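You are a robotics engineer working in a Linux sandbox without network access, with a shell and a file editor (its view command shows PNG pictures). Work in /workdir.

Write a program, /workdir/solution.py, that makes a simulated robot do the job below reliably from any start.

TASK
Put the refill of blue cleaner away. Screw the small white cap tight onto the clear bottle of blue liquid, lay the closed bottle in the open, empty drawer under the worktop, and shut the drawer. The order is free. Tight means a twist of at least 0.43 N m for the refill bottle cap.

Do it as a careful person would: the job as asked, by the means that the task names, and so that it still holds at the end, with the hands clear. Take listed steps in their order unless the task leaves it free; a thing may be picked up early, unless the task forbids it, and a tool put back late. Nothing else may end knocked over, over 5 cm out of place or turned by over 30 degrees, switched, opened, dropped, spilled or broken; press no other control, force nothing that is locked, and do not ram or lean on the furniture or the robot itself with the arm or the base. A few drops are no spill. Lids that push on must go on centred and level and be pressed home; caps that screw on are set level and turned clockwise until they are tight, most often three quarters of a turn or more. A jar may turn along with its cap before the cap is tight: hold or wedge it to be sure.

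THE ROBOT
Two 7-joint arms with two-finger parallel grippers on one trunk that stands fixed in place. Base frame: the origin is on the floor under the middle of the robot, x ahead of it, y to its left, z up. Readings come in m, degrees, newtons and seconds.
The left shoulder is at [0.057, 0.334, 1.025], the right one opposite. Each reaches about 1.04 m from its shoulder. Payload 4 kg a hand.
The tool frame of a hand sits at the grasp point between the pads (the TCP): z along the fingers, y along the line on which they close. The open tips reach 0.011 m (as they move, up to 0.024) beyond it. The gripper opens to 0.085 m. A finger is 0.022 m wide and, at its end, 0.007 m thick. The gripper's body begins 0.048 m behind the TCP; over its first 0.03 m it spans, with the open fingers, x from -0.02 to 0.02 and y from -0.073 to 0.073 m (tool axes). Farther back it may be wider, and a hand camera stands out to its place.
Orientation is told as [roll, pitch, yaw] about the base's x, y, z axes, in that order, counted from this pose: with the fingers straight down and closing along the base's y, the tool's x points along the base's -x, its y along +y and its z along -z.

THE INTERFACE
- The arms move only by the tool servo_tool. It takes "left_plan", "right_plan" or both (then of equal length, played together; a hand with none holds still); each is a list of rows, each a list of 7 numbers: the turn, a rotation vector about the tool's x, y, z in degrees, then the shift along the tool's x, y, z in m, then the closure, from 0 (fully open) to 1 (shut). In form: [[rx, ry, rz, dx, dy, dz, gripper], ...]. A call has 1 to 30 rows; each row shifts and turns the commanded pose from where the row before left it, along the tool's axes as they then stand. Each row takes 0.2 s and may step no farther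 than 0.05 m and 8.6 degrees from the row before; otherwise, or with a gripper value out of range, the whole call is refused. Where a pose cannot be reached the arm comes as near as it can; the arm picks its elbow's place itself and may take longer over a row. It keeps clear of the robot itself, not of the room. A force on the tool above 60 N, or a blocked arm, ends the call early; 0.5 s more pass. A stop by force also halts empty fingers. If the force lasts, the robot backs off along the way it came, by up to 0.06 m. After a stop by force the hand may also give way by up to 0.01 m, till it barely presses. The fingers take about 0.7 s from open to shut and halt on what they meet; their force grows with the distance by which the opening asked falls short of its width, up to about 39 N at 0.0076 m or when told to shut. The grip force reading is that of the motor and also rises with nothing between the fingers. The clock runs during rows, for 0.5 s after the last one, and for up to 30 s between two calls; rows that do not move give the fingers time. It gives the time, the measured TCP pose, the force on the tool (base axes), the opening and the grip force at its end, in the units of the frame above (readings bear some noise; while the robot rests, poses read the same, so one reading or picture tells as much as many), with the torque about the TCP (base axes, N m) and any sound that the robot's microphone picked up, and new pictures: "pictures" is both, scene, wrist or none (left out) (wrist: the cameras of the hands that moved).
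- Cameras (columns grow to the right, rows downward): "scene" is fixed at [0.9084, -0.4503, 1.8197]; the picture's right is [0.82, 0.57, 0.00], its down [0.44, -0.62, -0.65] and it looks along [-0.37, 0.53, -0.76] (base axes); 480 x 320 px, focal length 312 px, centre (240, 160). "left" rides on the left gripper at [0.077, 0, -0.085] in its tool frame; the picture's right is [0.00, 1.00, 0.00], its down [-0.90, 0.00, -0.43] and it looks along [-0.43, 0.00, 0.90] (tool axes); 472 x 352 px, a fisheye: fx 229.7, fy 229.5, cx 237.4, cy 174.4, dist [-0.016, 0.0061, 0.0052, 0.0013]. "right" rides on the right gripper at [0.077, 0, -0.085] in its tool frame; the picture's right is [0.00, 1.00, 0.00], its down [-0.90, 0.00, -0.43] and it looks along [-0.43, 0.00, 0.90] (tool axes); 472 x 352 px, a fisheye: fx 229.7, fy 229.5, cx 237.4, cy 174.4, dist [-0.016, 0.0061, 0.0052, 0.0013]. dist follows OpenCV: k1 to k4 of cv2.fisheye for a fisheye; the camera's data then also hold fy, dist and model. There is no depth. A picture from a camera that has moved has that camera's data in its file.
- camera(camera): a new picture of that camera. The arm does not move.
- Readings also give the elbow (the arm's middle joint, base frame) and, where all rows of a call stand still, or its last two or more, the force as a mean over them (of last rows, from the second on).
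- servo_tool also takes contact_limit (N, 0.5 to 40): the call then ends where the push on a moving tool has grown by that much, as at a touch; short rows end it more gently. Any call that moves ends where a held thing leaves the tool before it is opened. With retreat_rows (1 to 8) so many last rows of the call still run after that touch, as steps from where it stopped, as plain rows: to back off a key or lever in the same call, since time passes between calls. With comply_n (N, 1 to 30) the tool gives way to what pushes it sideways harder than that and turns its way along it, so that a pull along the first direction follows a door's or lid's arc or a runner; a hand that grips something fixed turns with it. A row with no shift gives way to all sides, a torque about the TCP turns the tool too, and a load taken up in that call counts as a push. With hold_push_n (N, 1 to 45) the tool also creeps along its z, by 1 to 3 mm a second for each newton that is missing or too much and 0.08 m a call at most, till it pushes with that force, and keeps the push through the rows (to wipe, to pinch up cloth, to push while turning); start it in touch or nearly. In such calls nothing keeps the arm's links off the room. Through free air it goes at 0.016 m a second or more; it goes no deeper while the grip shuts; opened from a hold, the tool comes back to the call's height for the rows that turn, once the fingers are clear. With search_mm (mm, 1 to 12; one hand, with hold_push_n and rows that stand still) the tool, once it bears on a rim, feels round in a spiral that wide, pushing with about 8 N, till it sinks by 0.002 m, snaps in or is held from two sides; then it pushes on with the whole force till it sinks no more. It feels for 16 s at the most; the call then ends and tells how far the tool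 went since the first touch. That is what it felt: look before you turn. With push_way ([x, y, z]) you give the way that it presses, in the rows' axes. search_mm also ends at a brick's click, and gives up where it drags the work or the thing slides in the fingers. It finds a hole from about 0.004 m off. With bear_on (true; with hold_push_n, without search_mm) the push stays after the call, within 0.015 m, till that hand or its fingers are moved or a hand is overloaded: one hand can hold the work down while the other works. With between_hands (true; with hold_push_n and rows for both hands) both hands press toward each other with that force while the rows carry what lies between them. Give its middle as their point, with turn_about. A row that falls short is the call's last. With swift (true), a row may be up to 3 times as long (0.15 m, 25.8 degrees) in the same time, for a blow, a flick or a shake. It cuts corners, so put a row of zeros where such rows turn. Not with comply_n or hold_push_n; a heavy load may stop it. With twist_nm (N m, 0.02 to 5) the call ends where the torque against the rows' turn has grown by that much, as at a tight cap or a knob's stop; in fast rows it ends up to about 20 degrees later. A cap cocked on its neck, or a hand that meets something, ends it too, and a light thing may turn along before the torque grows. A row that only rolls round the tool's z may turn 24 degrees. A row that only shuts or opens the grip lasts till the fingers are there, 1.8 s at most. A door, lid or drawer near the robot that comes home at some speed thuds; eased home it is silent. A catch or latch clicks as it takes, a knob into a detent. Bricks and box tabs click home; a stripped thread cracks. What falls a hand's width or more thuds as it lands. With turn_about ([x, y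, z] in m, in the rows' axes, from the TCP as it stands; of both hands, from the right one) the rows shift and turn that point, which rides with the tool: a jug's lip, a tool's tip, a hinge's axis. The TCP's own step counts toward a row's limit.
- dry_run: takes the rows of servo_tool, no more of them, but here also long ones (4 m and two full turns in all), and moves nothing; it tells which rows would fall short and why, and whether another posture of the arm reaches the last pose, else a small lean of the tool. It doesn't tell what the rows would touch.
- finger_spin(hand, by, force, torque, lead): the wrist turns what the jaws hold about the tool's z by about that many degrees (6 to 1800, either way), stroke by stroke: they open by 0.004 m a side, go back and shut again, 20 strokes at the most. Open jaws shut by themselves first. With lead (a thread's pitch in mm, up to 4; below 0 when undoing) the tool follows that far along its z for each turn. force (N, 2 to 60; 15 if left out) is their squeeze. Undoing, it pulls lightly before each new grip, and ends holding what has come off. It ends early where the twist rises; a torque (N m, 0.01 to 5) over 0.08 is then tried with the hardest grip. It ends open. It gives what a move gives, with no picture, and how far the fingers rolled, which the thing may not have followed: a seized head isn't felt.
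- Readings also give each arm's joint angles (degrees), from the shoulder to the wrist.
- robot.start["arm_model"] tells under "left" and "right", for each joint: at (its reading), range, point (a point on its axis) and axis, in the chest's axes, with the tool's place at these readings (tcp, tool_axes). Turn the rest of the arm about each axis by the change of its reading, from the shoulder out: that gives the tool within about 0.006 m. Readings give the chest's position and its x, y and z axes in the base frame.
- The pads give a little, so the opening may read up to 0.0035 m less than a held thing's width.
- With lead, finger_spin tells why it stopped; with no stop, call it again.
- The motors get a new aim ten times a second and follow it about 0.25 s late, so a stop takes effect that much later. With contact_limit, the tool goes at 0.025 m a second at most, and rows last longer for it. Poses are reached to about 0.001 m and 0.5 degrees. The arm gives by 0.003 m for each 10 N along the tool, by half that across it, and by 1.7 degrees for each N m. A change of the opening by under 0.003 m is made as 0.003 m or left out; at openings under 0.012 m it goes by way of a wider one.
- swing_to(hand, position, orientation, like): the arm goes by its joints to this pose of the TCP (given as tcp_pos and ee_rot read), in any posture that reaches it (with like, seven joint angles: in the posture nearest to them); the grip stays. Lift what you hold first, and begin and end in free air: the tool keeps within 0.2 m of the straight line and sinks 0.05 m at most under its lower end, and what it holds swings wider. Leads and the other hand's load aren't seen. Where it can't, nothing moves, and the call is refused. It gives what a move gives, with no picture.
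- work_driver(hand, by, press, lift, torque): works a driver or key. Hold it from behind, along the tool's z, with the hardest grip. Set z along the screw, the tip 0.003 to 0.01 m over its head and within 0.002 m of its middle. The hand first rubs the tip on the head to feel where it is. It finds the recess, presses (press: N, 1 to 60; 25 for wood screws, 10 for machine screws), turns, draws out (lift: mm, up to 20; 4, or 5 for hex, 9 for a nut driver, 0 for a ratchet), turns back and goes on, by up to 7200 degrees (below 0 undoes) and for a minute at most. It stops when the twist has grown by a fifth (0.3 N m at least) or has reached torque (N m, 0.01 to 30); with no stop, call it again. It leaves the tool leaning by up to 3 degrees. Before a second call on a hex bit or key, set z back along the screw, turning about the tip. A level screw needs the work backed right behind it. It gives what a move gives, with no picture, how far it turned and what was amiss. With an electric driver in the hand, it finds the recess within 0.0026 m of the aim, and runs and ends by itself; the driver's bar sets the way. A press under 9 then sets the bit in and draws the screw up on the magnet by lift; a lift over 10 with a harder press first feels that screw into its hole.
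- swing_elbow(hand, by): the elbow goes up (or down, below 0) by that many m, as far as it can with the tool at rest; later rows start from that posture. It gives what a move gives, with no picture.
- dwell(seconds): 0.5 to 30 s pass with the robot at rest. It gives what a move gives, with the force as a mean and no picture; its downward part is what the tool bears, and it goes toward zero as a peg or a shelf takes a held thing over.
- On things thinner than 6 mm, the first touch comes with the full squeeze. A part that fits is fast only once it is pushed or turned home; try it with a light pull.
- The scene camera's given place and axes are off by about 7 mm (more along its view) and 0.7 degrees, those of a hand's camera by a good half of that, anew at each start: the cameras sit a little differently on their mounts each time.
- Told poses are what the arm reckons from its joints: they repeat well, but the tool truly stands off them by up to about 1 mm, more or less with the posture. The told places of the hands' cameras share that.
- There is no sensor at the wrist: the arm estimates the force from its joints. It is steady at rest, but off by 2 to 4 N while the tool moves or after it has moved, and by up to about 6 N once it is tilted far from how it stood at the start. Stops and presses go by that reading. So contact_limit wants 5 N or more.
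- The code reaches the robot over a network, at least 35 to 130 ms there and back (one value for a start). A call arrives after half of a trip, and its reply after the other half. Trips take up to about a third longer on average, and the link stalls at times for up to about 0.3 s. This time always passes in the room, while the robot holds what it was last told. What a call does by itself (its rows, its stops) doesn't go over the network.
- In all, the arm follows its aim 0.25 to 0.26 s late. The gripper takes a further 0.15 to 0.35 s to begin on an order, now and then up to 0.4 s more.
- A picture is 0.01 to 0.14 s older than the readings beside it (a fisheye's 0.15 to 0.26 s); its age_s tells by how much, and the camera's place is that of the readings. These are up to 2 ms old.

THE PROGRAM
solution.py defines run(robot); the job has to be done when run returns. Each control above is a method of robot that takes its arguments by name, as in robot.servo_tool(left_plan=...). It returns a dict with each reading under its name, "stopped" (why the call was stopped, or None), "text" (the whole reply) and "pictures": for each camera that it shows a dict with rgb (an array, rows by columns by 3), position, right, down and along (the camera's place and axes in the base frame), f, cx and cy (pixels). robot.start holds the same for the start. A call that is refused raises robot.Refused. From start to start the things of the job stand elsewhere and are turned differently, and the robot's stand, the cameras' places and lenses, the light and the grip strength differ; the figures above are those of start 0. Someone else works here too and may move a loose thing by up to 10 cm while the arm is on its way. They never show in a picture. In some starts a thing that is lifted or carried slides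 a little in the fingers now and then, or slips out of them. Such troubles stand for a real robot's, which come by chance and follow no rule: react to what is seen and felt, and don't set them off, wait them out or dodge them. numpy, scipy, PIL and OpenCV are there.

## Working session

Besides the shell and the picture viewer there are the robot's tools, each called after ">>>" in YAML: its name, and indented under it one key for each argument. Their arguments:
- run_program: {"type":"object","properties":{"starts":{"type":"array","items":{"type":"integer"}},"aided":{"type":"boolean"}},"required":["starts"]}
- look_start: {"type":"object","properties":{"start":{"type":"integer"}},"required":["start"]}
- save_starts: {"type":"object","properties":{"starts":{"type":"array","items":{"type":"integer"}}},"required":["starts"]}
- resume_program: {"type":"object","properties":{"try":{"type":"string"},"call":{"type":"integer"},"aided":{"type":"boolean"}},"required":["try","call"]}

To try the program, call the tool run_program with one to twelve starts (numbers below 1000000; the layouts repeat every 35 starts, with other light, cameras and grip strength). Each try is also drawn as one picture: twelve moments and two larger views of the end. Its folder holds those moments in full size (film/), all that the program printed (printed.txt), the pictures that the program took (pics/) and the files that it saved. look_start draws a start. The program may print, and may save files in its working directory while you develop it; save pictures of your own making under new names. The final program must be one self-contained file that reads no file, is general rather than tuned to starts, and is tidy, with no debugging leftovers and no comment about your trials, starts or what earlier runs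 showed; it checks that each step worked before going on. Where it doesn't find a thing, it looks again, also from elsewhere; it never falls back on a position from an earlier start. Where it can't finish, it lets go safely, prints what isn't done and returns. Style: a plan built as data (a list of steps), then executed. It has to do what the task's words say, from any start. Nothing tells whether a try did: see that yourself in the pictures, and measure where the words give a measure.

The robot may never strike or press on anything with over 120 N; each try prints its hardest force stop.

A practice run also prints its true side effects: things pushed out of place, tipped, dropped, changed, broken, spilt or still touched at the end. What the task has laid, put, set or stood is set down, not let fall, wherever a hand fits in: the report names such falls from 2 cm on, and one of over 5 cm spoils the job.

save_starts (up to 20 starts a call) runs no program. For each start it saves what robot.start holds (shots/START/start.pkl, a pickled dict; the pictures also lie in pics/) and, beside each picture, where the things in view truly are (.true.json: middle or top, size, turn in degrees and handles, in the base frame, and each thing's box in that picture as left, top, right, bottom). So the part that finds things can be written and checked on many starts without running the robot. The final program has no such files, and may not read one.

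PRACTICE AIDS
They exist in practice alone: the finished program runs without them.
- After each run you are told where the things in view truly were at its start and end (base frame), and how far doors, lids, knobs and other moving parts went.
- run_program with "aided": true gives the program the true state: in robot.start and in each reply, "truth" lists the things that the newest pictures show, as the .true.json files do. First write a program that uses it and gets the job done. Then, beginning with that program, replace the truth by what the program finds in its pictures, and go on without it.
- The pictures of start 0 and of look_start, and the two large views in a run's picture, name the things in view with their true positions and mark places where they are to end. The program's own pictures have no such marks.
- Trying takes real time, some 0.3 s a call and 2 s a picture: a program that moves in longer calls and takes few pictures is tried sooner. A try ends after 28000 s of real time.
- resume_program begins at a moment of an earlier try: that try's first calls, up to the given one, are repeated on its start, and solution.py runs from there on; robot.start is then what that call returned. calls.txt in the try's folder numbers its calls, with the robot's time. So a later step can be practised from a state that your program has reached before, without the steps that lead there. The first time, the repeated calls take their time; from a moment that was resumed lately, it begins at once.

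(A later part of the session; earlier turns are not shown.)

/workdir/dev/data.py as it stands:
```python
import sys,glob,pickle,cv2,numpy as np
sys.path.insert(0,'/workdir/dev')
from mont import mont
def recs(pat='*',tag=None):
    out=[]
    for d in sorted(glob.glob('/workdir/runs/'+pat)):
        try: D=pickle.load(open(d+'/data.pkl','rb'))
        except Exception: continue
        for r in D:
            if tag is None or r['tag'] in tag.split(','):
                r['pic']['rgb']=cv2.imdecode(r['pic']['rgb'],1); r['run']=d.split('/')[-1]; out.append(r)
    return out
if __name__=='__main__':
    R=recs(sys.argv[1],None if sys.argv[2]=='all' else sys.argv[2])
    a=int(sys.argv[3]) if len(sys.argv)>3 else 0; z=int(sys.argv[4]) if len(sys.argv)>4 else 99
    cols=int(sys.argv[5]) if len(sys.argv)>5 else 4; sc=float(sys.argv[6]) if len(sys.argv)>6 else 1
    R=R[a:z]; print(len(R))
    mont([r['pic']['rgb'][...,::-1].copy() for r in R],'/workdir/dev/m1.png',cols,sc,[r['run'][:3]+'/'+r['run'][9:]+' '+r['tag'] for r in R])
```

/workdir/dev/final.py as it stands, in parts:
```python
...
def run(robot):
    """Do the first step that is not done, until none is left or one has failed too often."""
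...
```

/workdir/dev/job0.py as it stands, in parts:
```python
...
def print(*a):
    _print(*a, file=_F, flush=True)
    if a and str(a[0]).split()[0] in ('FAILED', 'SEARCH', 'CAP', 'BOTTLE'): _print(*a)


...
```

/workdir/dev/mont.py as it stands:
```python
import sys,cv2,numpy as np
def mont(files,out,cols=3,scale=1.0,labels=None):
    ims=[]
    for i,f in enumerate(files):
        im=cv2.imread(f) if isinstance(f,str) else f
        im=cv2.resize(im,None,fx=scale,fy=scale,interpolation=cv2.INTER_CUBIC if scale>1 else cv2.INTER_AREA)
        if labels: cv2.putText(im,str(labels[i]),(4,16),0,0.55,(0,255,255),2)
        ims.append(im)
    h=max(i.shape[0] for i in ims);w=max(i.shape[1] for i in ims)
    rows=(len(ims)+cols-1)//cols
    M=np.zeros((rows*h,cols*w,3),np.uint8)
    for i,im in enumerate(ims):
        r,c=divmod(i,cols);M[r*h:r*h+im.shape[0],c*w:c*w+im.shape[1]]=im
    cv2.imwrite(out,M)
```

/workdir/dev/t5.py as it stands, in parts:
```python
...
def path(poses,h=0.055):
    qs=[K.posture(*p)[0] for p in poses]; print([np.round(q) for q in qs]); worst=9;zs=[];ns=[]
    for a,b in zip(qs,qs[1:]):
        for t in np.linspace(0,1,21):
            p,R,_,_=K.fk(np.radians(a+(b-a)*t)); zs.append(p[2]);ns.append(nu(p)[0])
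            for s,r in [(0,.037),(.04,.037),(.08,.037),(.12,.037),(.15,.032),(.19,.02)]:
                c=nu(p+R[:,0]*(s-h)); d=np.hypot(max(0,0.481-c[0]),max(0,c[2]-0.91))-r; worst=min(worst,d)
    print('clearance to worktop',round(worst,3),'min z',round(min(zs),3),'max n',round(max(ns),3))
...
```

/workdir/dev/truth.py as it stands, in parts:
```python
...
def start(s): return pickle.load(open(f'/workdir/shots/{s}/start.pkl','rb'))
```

```bash
cd /workdir; python dev/data.py '018_start49' left:take_cap/overview,scene:take_cap/sight_bottle 0 6 3 1; sed -n '/== bring/,$p' runs/018_start50/details.txt | cut -c1-140
```

```text
6
== bring_bottle attempt 0
FOUND sight_bottle/find_bottle merit 1.51 [869.0, -124.0, 910.0] 
  #29 47s servo right  [734.0, -159.0, 1018.0] w 85.3 F [2.0, 0.0, 2.0] 
FOUND grasp_bottle/fit_bottle merit 0.70 [862.0, -133.0, 910.0] 
  #31 48s servo right  [784.0, -152.0, 1017.0] w 85.3 F [0.0, -0.0, 1.0] 
FOUND grasp_bottle/fit_bottle merit 0.71 [863.0, -133.0, 910.0] 
  #33 49s servo right  [805.0, -148.0, 1017.0] w 85.3 F [2.0, -0.0, 1.0] 
  #34 51s servo right  [864.0, -133.0, 1016.0] w 85.3 F [0.0, 1.0, 4.0] 
  #35 53s servo right  [864.0, -133.0, 1017.0] w 60.8 F [2.0, -1.0, 6.0] 
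  #36 54s servo right  [864.0, -133.0, 1036.0] w 60.8 F [2.0, -1.0, -4.0] 
  #37 60s servo right  [597.0, 193.0, 1037.0] w 60.8 F [-1.0, -1.0, -1.0] 
  #38 62s servo right {'contact_limit': 6} [598.0, 192.0, 1024.0] w 60.8 F [-1.0, -1.0, -2.0] {'stopped': "stopped in row 8 (right hand): th
  #39 63s servo right  [598.0, 192.0, 1024.0] w 85.3 F [0.0, -1.0, 2.0] 
  #40 65s servo right  [497.0, 94.0, 1017.0] w 85.3 F [1.0, 0.0, 3.0] 
== hold_bottle attempt 0
FOUND sight_bottle/find_bottle merit 1.67 [601.0, 207.0, 910.0] 
  #43 66s servo right  [501.0, 110.0, 1017.0] w 85.3 F [0.0, -1.0, 3.0] 
FOUND grasp_bottle/fit_bottle merit 0.76 [600.0, 197.0, 910.0] 
  #45 67s servo right  [544.0, 140.0, 1017.0] w 85.3 F [-1.0, -0.0, 2.0] 
FOUND grasp_bottle/fit_bottle merit 0.75 [600.0, 195.0, 910.0] 
  #47 68s servo right  [556.0, 154.0, 1017.0] w 85.3 F [0.0, -1.0, 3.0] 
  #48 70s servo right  [601.0, 196.0, 1017.0] w 85.3 F [-1.0, -2.0, 2.0] 
  #49 72s servo right  [601.0, 196.0, 1018.0] w 60.8 F [-0.0, -2.0, 5.0] 
== seat_cap attempt 0
  #50 74s servo left  [601.0, 196.0, 1150.0] w 38.0 F [2.0, -2.0, -2.0] 
FOUND held_cap/fit_cap merit 0.65 [603.0, 196.0, 1130.0] 
  #52 76s servo left  [598.0, 196.0, 1129.0] w 38.0 F [1.0, -1.0, -2.0] 
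  #53 78s servo left {'contact_limit': 6} [597.0, 196.0, 1120.0] w 38.0 F [1.0, -1.0, 0.0] {'stopped': "stopped in row 6 (left hand): the fo
FOUND held_cap/fit_cap merit 0.67 [600.0, 196.0, 1100.0] 
  #55 81s servo left {'search_mm': 7} [600.0, 195.0, 1110.0] w 38.0 F [1.0, -0.0, -2.0] {'stopped': 'stopped in row 3 (left hand): it sank a
FOUND held_cap/fit_cap merit 0.64 [602.0, 196.0, 1091.0] 
  #57 82s servo left  [600.0, 196.0, 1110.0] w 60.4 F [0.0, -0.0, -2.0] 
== tighten_cap attempt 0
  #58 83s servo left  [600.0, 196.0, 1110.0] w 60.4 F [0.0, -0.0, -2.0] 
  #59 84s servo left  [601.0, 196.0, 1118.0] w 60.4 F [0.0, -2.0, -2.0] 
FOUND tighten_cap/fit_cap merit 0.70 [600.0, 195.0, 1093.0] 
  #61 126s finge left {'by': 720} [600.0, 196.0, 1115.0] w 57.6 F [1.0, -0.0, -2.0] {'stopped': 'the twist at the wrist rose to the torque a
  #62 127s servo left  [600.0, 196.0, 1115.0] w 38.8 F [1.0, -1.0, -2.0] 
  #63 129s servo left {'contact_limit': 8} [601.0, 196.0, 1119.0] w 38.8 F [1.0, -0.0, -5.0] {'stopped': "stopped in row 6 (left hand): the 
  #64 130s servo left  [600.0, 196.0, 1117.0] w 38.8 F [3.0, 1.0, 0.0] 
  #65 132s servo left  [600.0, 196.0, 1116.0] w 69.6 F [2.0, -0.0, 1.0] 
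  #66 136s servo left  [600.0, 196.0, 1150.0] w 70.0 F [2.0, 0.0, -2.0] 
  #67 144s swing left  [480.0, 330.0, 1220.0] w 70.0 F [2.0, -1.0, -2.0] 
== lay_bottle attempt 0
  #68 145s servo right  [601.0, 196.0, 1021.0] w 85.3 F [0.0, -1.0, 3.0] 
  #69 147s servo right  [500.0, 98.0, 1017.0] w 85.3 F [1.0, -0.0, 2.0] 
FOUND sight_bottle/find_bottle merit 1.76 [606.0, 201.0, 910.0] 
  #72 148s servo right  [506.0, 104.0, 1017.0] w 85.3 F [1.0, -2.0, 3.0] 
FOUND grasp_bottle/fit_bottle merit 0.70 [602.0, 197.0, 910.0] 
  #74 150s servo right  [544.0, 142.0, 1018.0] w 85.3 F [0.0, -2.0, 2.0] 
FOUND grasp_bottle/fit_bottle merit 0.69 [602.0, 198.0, 910.0] 
  #76 151s servo right  [558.0, 156.0, 978.0] w 85.3 F [1.0, -0.0, 3.0] 
  #77 153s servo right  [603.0, 199.0, 977.0] w 85.3 F [-0.0, 0.0, 2.0] 
  #78 155s servo right  [603.0, 199.0, 978.0] w 60.4 F [2.0, -1.0, 2.0] 
  #79 156s servo right  [604.0, 198.0, 998.0] w 60.0 F [0.0, -1.0, -4.0] 
  #80 158s servo right  [705.0, 64.0, 998.0] w 60.0 F [1.0, -0.0, -2.0] 
  #81 161s servo right  [646.0, -134.0, 999.0] w 60.0 F [2.0, -0.0, -2.0] 
  #82 163s servo right  [648.0, -133.0, 1010.0] w 60.0 F [2.0, 0.0, -2.0] 
  #83 168s swing right  [585.0, -196.0, 920.0] w 60.0 F [2.0, -0.0, -4.0] 
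  #84 171s servo right  [585.0, -195.0, 821.0] w 60.0 F [0.0, 0.0, -4.0] 
  #85 172s servo right  [584.0, -195.0, 688.0] w 60.0 F [1.0, 1.0, -5.0] 
  #86 176s servo right {'contact_limit': 10} [585.0, -195.0, 658.0] w 60.0 F [0.0, -0.0, 0.0] {'stopped': "stopped in row 14 (right hand): t
  #87 178s servo right  [584.0, -195.0, 658.0] w 85.3 F [2.0, -0.0, 1.0] 
  #88 179s servo right  [584.0, -195.0, 822.0] w 85.3 F [0.0, -1.0, -0.0] 
  #90 180s servo right  [585.0, -194.0, 821.0] w 85.3 F [2.0, 1.0, -0.0] 
  #91 183s servo right  [586.0, -197.0, 920.0] w 85.3 F [1.0, 0.0, -0.0] 
  #92 188s swing right  [648.0, -133.0, 1010.0] w 85.3 F [2.0, 0.0, 2.0] 
  #93 190s servo right  [645.0, -134.0, 999.0] w 85.3 F [1.0, -1.0, 2.0] 
== shut_drawer attempt 0
  #94 192s servo right  [611.0, -282.0, 839.0] w 0.0 F [1.0, 0.0, 2.0] 
  #95 194s servo right  [475.0, -417.0, 821.0] w 0.0 F [2.0, 0.0, 1.0] 
  #96 196s servo right  [475.0, -416.0, 699.0] w 0.0 F [0.0, -0.0, 1.0] 
  #97 213s servo right {'contact_limit': 25} [759.0, -137.0, 699.0] w 0.0 F [-2.0, -2.0, 2.0] 
  #98 218s servo right {'contact_limit': 15} [796.0, -101.0, 703.0] w 0.0 F [-1.0, -1.0, 3.0] {'stopped': "stopped in row 21 (right hand): t
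  #99 219s servo right  [725.0, -171.0, 703.0] w 0.0 F [1.0, -0.0, 3.0] 
  #100 221s servo right  [647.0, -248.0, 850.0] w 85.3 F [-0.0, -0.0, 2.0] 
END yaw 200 cam [-1.0, 2.8, 2.8] [-1.5, 3.8, 0.8] cpu 7
```

View /workdir/dev/m1.png

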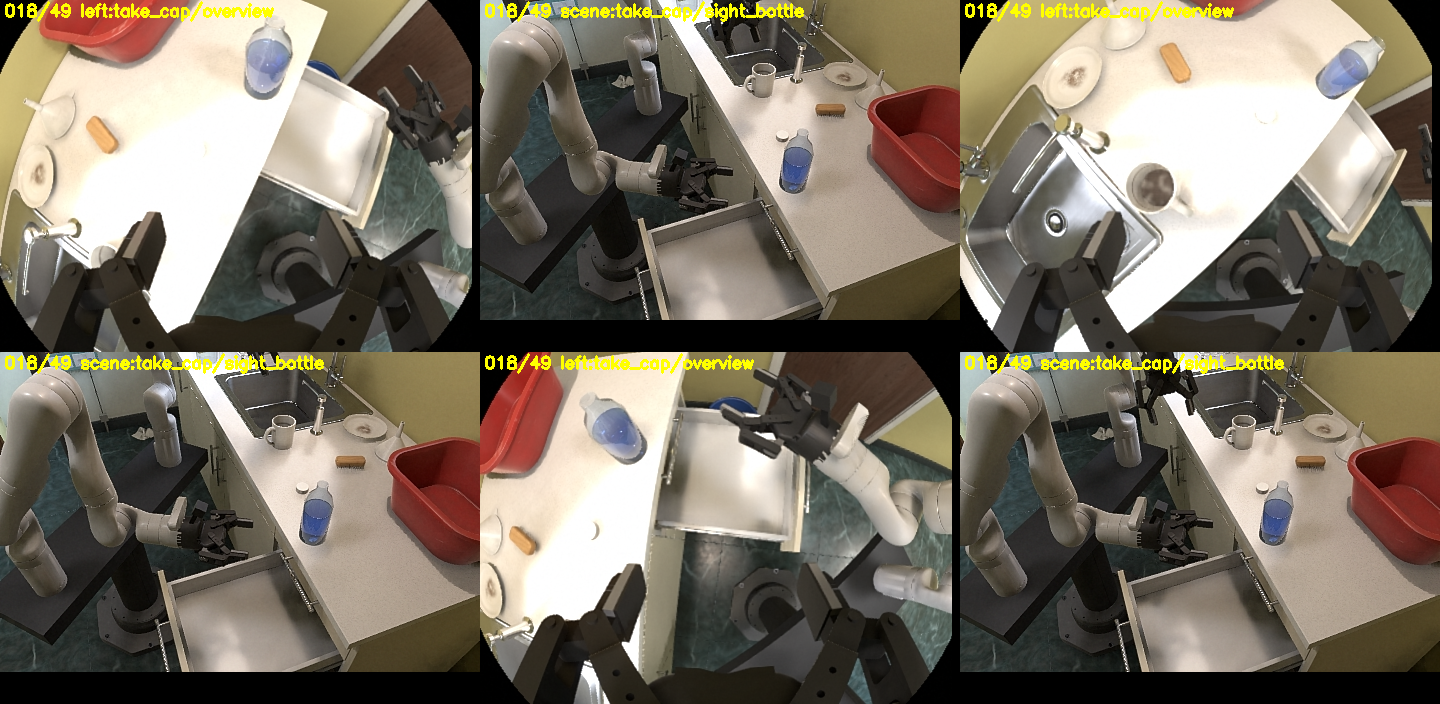

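View /workdir/runs/018_start50/film.png

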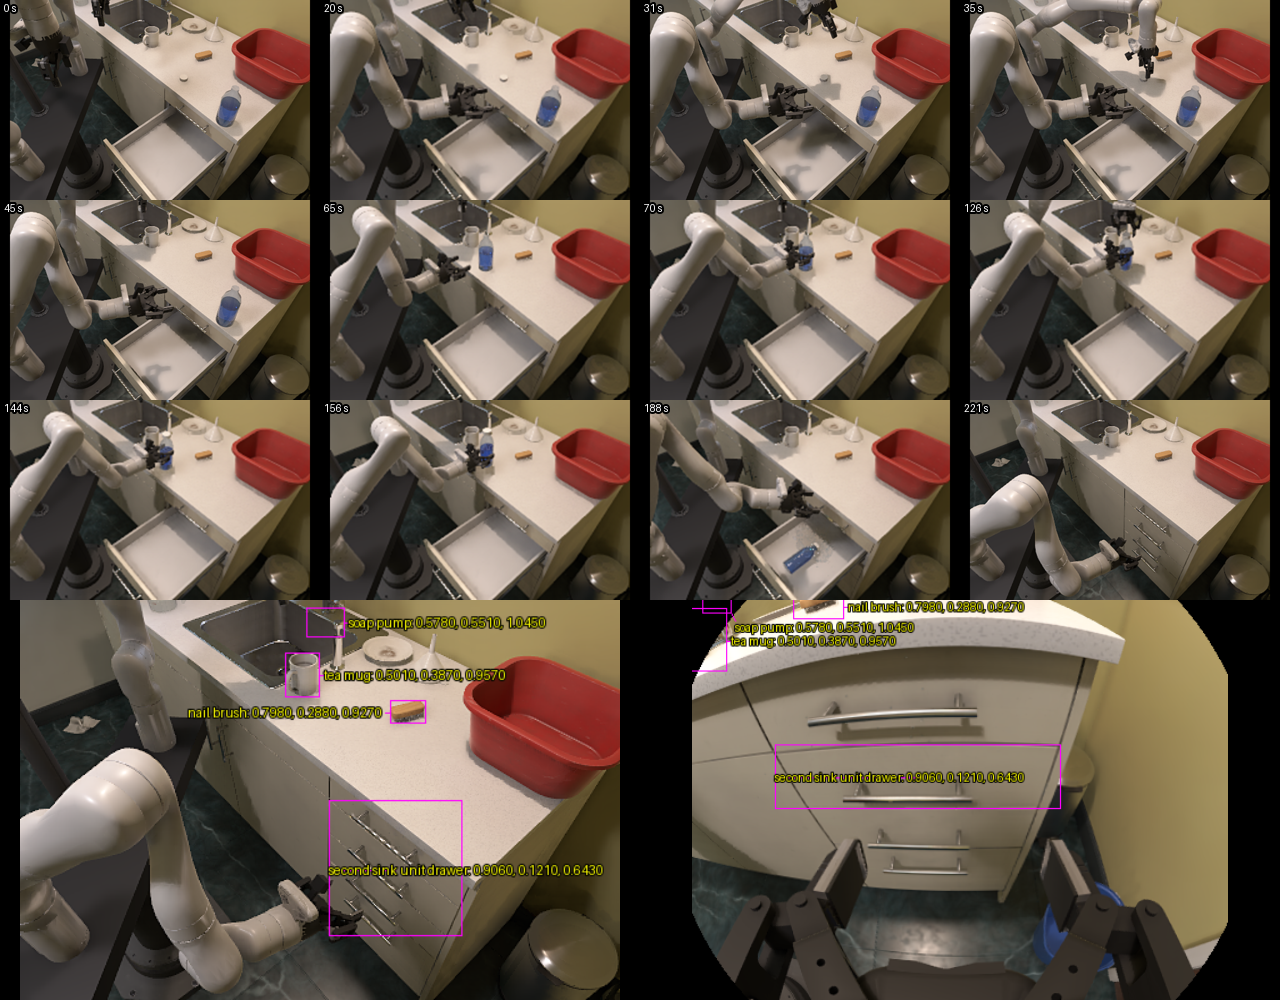

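```bash
cd /workdir; cat > dev/t22.py <<'E'
import sys;sys.path.insert(0,'/workdir/dev')
from final import *;from data import *
ims=[];lab=[]
for run in('018_start50','018_start54'):
  for r in recs(run):
    im=r['pic']['rgb'][...,::-1]
    if r['tag']=='right:lay_bottle/grasp_bottle': ims.append(im[0:130,172:302].copy()); lab.append(run[9:]+' #%d'%r['n'])
    if r['tag']=='right:<module>/lay_bottle': ims.append(im[0:130,172:302].copy()); lab.append(run[9:]+' #%d'%r['n'])
    if 'tighten' in r['tag']: ims.append(im[150:280,172:302].copy()); lab.append(run[9:]+' #%d'%r['n'])
mont(ims,'dev/m1.png',4,3,lab)
E
python dev/t22.py; ls runs/018_start50/film; grep -h finge runs/01[678]*/details.txt | cut -c1-260 | sed 's/.*\] w/w/' | sort | uniq -c | sort -k12 | head -40
```

```text
00_0s.png
01_20s.png
02_31s.png
03_35s.png
04_45s.png
05_65s.png
06_70s.png
07_126s.png
08_144s.png
09_156s.png
10_188s.png
11_221s.png
      1 w 57.6 F [0.0, -0.0, 0.0] {'stopped': 'the twist at the wrist rose to the torque asked for', 'fingers rolled': 321.0, 'strokes': 4}
      1 w 57.3 F [1.0, 2.0, -1.0] {'stopped': 'the twist at the wrist rose to the torque asked for', 'fingers rolled': 322.0, 'strokes': 4}
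      1 w 57.5 F [2.0, -1.0, -0.0] {'stopped': 'the twist at the wrist rose to the torque asked for', 'fingers rolled': 322.0, 'strokes': 4}
      1 w 58.0 F [0.0, 1.0, -0.0] {'stopped': 'the twist at the wrist rose to the torque asked for', 'fingers rolled': 322.0, 'strokes': 4}
      1 w 58.1 F [-0.0, -0.0, 1.0] {'stopped': 'the twist at the wrist rose to the torque asked for', 'fingers rolled': 322.0, 'strokes': 4}
      1 w 58.1 F [0.0, 1.0, -0.0] {'stopped': 'the twist at the wrist rose to the torque asked for', 'fingers rolled': 322.0, 'strokes': 4}
      1 w 56.8 F [-0.0, -1.0, -2.0] {'stopped': 'the twist at the wrist rose to the torque asked for', 'fingers rolled': 332.0, 'strokes': 4}
      1 w 57.5 F [-1.0, 2.0, -2.0] {'stopped': 'the twist at the wrist rose to the torque asked for', 'fingers rolled': 332.0, 'strokes': 4}
      1 w 57.6 F [2.0, 2.0, 1.0] {'stopped': 'the twist at the wrist rose to the torque asked for', 'fingers rolled': 332.0, 'strokes': 4}
      1 w 57.6 F [0.0, -1.0, -1.0] {'stopped': 'the twist at the wrist rose to the torque asked for', 'fingers rolled': 336.0, 'strokes': 4}
      1 w 57.7 F [2.0, -1.0, -1.0] {'stopped': 'the twist at the wrist rose to the torque asked for', 'fingers rolled': 336.0, 'strokes': 4}
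      1 w 57.8 F [0.0, -0.0, 1.0] {'stopped': 'the twist at the wrist rose to the torque asked for', 'fingers rolled': 336.0, 'strokes': 4}
      1 w 58.0 F [0.0, 0.0, -0.0] {'stopped': 'the twist at the wrist rose to the torque asked for', 'fingers rolled': 336.0, 'strokes': 4}
      1 w 56.8 F [0.0, 1.0, 1.0] {'stopped': 'the twist at the wrist rose to the torque asked for', 'fingers rolled': 341.0, 'strokes': 4}
      1 w 57.5 F [2.0, 2.0, -3.0] {'stopped': 'the twist at the wrist rose to the torque asked for', 'fingers rolled': 342.0, 'strokes': 4}
      1 w 57.6 F [1.0, -0.0, -2.0] {'stopped': 'the twist at the wrist rose to the torque asked for', 'fingers rolled': 342.0, 'strokes': 4}
      1 w 58.0 F [-1.0, 0.0, 1.0] {'stopped': 'the twist at the wrist rose to the torque asked for', 'fingers rolled': 344.0, 'strokes': 5}
      1 w 58.0 F [2.0, 1.0, -2.0] {'stopped': 'the twist at the wrist rose to the torque asked for', 'fingers rolled': 345.0, 'strokes': 4}
      1 w 58.0 F [-2.0, 0.0, -1.0] {'stopped': 'the twist at the wrist rose to the torque asked for', 'fingers rolled': 345.0, 'strokes': 5}
      1 w 56.9 F [-2.0, 1.0, -1.0] {'stopped': 'the twist at the wrist rose to the torque asked for', 'fingers rolled': 349.0, 'strokes': 4}
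      1 w 57.7 F [-2.0, 1.0, 2.0] {'stopped': 'the twist at the wrist rose to the torque asked for', 'fingers rolled': 351.0, 'strokes': 4}
      1 w 57.7 F [0.0, 1.0, 2.0] {'stopped': 'the twist at the wrist rose to the torque asked for', 'fingers rolled': 351.0, 'strokes': 4}
      1 w 57.8 F [-2.0, 1.0, -2.0] {'stopped': 'the twist at the wrist rose to the torque asked for', 'fingers rolled': 351.0, 'strokes': 4}
      1 w 57.5 F [-1.0, -0.0, 1.0] {'stopped': 'the twist at the wrist rose to the torque asked for', 'fingers rolled': 351.0, 'strokes': 5}
```

View /workdir/dev/m1.png

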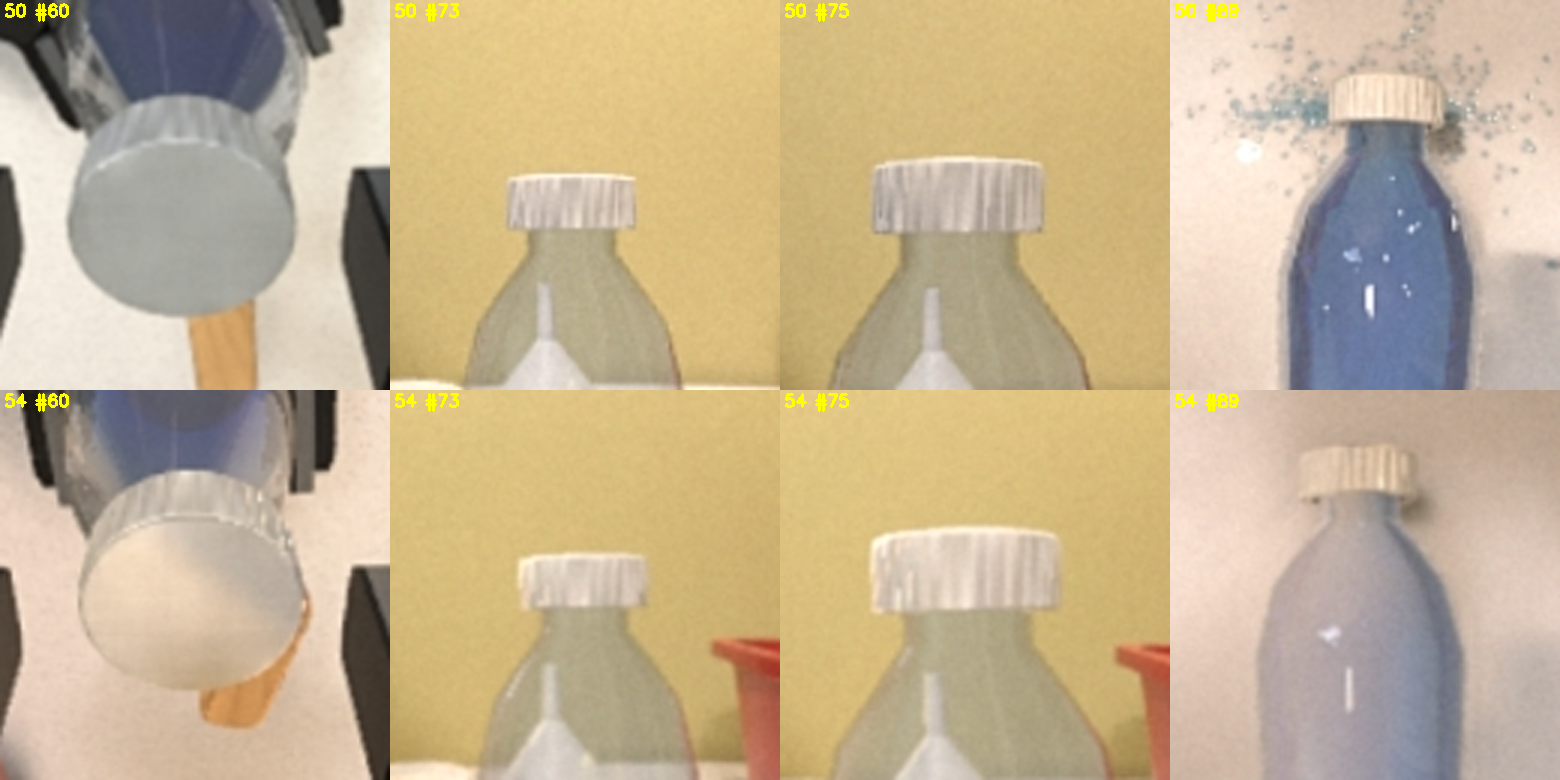

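```bash
cd /workdir; cat dev/x2.py | head -60; sed -n 58,68p runs/018_start50/calls.txt;  sed -n 58,68p runs/018_start54/calls.txt
cat > solution.py <<'E'
import numpy as np
def run(robot):
    print(robot.start['text'][:1500])
    def go(rows,**k):
        r=robot.servo_tool(left_plan=rows,**k); return r
    r=go([[0,0,0,0,0,0,1.0]])
    f=lambda r:(r['left_ee_rot'][2],np.round(r['left_torque'],3).tolist(),np.round(r['right_torque'],3).tolist(),r['left_ft_force'],r['left_width'],r['left_finger_force'],r['right_finger_force'],r.get('heard'),[t.get('turned',t.get('turn')) for t in r.get('truth',[]) if 'refill' in t['name']])
    print(*f(r))
    for i in range(14):
        r=go([[0,0,3,0,0,0,1.0],[0,0,0,0,0,0,1.0],[0,0,0,0,0,0,1.0]],pictures='scene'); print(*f(r))
        if abs(r['left_torque'][2])>0.9: break
    print([t for t in r['truth'] if 'refill' in t['name']])
E
```

```text
def run(robot):
    rd=robot.dwell(seconds=0.5)
    L=Arm.__new__(Arm); L.robot=robot; L.side='left'; L.readings=dict(rd); L.closure=1.
    T=lambda n:[t for t in L.readings['truth'] if t['name']==n][0]
    robot.camera(camera='scene'); L.call('dwell',seconds=0.5)
    neck=at_height(T('refill bottle')['centre'],0)
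    def rep(t,s=None):
        c=T('refill bottle cap'); print('  ',t,'tcp',np.round((L.place-neck)*1000,1),'cap',np.round((c['centre']-neck)*1000),c['tilt'],'bot',np.round((T('refill bottle')['centre']-neck)*1000)[:2],T('refill bottle')['tilt'],'Fz',L.reading('ft_force')[2],'w',L.width,(s or '')[:60],L.readings.get('heard') or '')
    A=pointing(225,90)
    for ax,off,tilt in [(0,.0027,0),(1,.003,0),(0,-.0035,0),(1,-.004,0),(0,0.006,0),(0,0,14)]:
        print(ax,off,tilt)
        B=A@turn([0,1,0],tilt)
        L.glide(at_height(neck,1.15),B)
        o=at_height(T('refill bottle cap')['centre']-L.place,0)
        p=neck-o+A[:,ax]*off
        L.glide(at_height(p,1.136),B,step=0.008)
        s=L.glide(at_height(p,1.10),step=0.002,contact_limit=6); rep('touch',s)
        if T('refill bottle cap')['centre'][2]>1.104 and ax==1:
            s=L.play([[0,0,0,0,0,0,1]]*3,hold_push_n=8,search_mm=7); rep('search',s)
        elif T('refill bottle cap')['centre'][2]>1.104:
            s=L.play([[0,0,0,0,0,0,1]]*3,hold_push_n=6,search_mm=9); rep('search',s)
        L.grip(0.055); rep('open')
        L.glide(at_height(neck,1.118),A,step=0.003,swivel=3); rep('centred')
        r=L.call('finger_spin',hand='left',by=720,force=20,torque=0.6,lead=3); robot.camera(camera='scene'); L.call('dwell',seconds=0.5); rep('spun %s'%r['fingers rolled'],r['stopped'])
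        r=L.call('finger_spin',hand='left',by=-720,force=20,torque=1.0,lead=-3); robot.camera(camera='scene'); L.call('dwell',seconds=0.5); rep('undone %s'%r['fingers rolled'],r['stopped'])
        L.closure=1.
        L.glide(at_height(L.place,1.15),step=0.005); rep('lifted')
        if L.width>0.045 or T('refill bottle cap')['centre'][2]<1.12: return
        L.call('swing_to',hand='left',position=at_height(neck,1.15).tolist(),orientation=[0,0,45],like=[10,35,0,45,0,100,120])
58 83.4 s servo_tool
59 84.4 s servo_tool
60 84.6 s camera
61 125.7 s finger_spin
62 127.4 s servo_tool
63 129.3 s servo_tool
64 130.3 s servo_tool
65 131.7 s servo_tool
66 135.7 s servo_tool
67 143.6 s swing_to
68 145.3 s servo_tool
58 78.9 s servo_tool
59 79.8 s servo_tool
60 79.9 s camera
61 122.0 s finger_spin
62 123.9 s servo_tool
63 125.5 s servo_tool
64 126.5 s servo_tool
65 127.8 s servo_tool
66 131.6 s servo_tool
67 138.5 s swing_to
68 140.1 s servo_tool
```

>>> resume_program:
  try: "018_start50"
  call: 61
  aided: true

```text
start 50: the program ran to its end; ended at 145 s after 15 calls; force stops 0; side effects: refill bottle is still touched; refill bottle/cap is still touched; picture: runs/019_start50/film.png
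truly, at the start (base frame, m): refill bottle middle [0.863, -0.132, 1.006], turned -14.0 degrees; second sink unit drawer inside top [0.669, -0.116, 0.622], turned -45.0 degrees; second sink unit drawer middle [0.623, -0.162, 0.643], slid to 0.4 (shut 0.0, open 0.475)
truly, at the end (base frame, m): refill bottle middle [0.6, 0.196, 1.006], turned 17.0 degrees; second sink unit drawer inside top [0.669, -0.116, 0.622], turned -45.0 degrees; second sink unit drawer middle [0.623, -0.162, 0.643], slid to 0.4 (shut 0.0, open 0.475); refill bottle cap middle [0.6, 0.196, 1.098], turned 44.0 degrees; tea mug middle [0.501, 0.387, 0.957], turned -125.0 degrees; nail brush middle [0.798, 0.288, 0.927], turned 25.0 degrees; soap pump middle [0.578, 0.551, 1.045], slid to -0.0 (shut 0.0, open 0.013); top sink unit drawer middle [0.906, 0.121, 0.788], slid to 0.0 (shut 0.0, open 0.475); funnel middle [0.883, 0.5, 0.972], turned -45.0 degrees
truly, parts that move: second sink unit drawer slides from 0 (shut) to 475 (open) mm: 400 at the start, 400 to 400 on the way, 400 at the end; soap pump slides from 0 (shut) to 13 (open) mm: -0 at the start, -0 to -0 on the way, -0 at the end; top sink unit drawer slides from 0 (shut) to 475 (open) mm: 0 at the start, 0 to 0 on the way, 0 at the end
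eft_mean force: [1.18, -0.46, -1.37]
left_torque: [0.15, 0.07, -0.17]
left_width: 0.0576
left_finger_force: 0.1
left_joint angles: [11.6, 36.2, -5.8, 43.1, 3.5, 100.7, 79.9]
left_elbow: [0.3041, 0.285, 1.3649]
right_tcp_pos: [0.6, 0.1955, 1.0172]
right_ee_rot: [3.2, 89.7, -132.6]
right_ft_force: [0.3, -0.1, 2.5]
right_mean force: [0.71, -1.05, 2.66]
right_torque: [-0.52, -0.05, 0.17]
right_width: 0.0608
right_finger_force: 29.5
right_joint angles: [38.1, 48.8, -9.0, 107.0, 0.1, -65.2, 6.8]
right_elbow: [0.3119, -0.139, 1.302]
chest position: [-0.0, 0.0, 1.0248]
chest axes: [[1.0, 0.0, 0.0], [0.0, 1.0, 0.0], [0.0, 0.0, 1.0]]
fingers rolled: 342.0
strokes: 4
stopped: the twist at the wrist rose to the torque asked for
84.5 [0.17, 0.05, -0.21] [-0.54, -0.02, 0.15] [0.9, -0.8, -1.9] 0.0388 30.2 29.4 None [None, None]
82.9 [0.17, -0.08, 0.39] [-0.55, 0.11, -0.59] [0.6, -1.5, -1.7] 0.0388 29.7 29.2 None [None, None]
79.5 [-0.17, 0.13, 0.44] [-0.53, -0.02, -0.56] [1.0, -0.4, -1.0] 0.0384 29.1 29.9 None [None, None]
76.9 [-0.15, -0.06, 0.64] [-0.51, 0.1, -0.68] [0.6, 1.6, -1.5] 0.0384 28.2 29.8 None [None, None]
73.9 [0.24, 0.26, 0.64] [-0.57, 0.04, -0.76] [2.4, -1.2, -1.3] 0.0384 28.4 29.8 None [None, None]
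71.1 [0.24, 0.03, 0.55] [-0.5, 0.0, -0.8] [1.2, -2.2, -1.8] 0.0384 28.7 29.4 None [None, None]
68.3 [0.11, -0.03, 0.56] [-0.46, 0.01, -0.68] [-0.2, -0.6, -2.0] 0.0384 28.4 29.4 None [None, None]
65.3 [0.02, 0.12, 0.83] [-0.55, -0.02, -0.92] [3.1, -0.9, -1.4] 0.0388 28.9 29.7 None [None, None]
62.1 [0.17, 0.1, 0.82] [-0.48, -0.15, -0.87] [3.8, -1.6, -1.8] 0.0388 29.5 29.3 None [None, None]
59.0 [-0.06, -0.06, 0.72] [-0.48, -0.09, -0.87] [0.7, -1.5, -1.4] 0.0388 30.0 29.5 None [None, None]
56.2 [-0.09, -0.15, 0.67] [-0.52, -0.11, -0.68] [2.7, -0.2, -0.4] 0.0388 29.6 30.0 None [None, None]
52.6 [0.16, -0.04, 0.52] [-0.39, -0.12, -0.59] [1.2, 0.8, -0.1] 0.0388 29.3 29.1 None [None, None]
49.8 [0.06, 0.15, 0.74] [-0.28, -0.32, -0.81] [3.6, -0.8, -0.5] 0.0388 29.2 29.8 None [None, None]
47.0 [0.22, 0.22, 0.7] [-0.35, -0.26, -0.71] [3.0, -2.6, -1.4] 0.0388 29.3 29.6 None [None, None]
43.8 [0.17, -0.12, 0.72] [-0.39, -0.25, -0.61] [3.0, -1.5, -0.2] 0.0388 28.7 30.0 None [None, None]
[{'name': 'refill bottle', 'centre': [0.6, 0.196, 1.006], 'size': [0.074, 0.072, 0.192], 'yaw': 17.0, 'tilt': 0, 'foot_top_z': [0.91, 1.102]}, {'name': 'refill bottle cap', 'centre': [0.6, 0.196, 1.098], 'size': [0.039, 0.039, 0.016], 'yaw': 44.0, 'tilt': 0, 'foot_top_z': [1.089, 1.106]}]
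```

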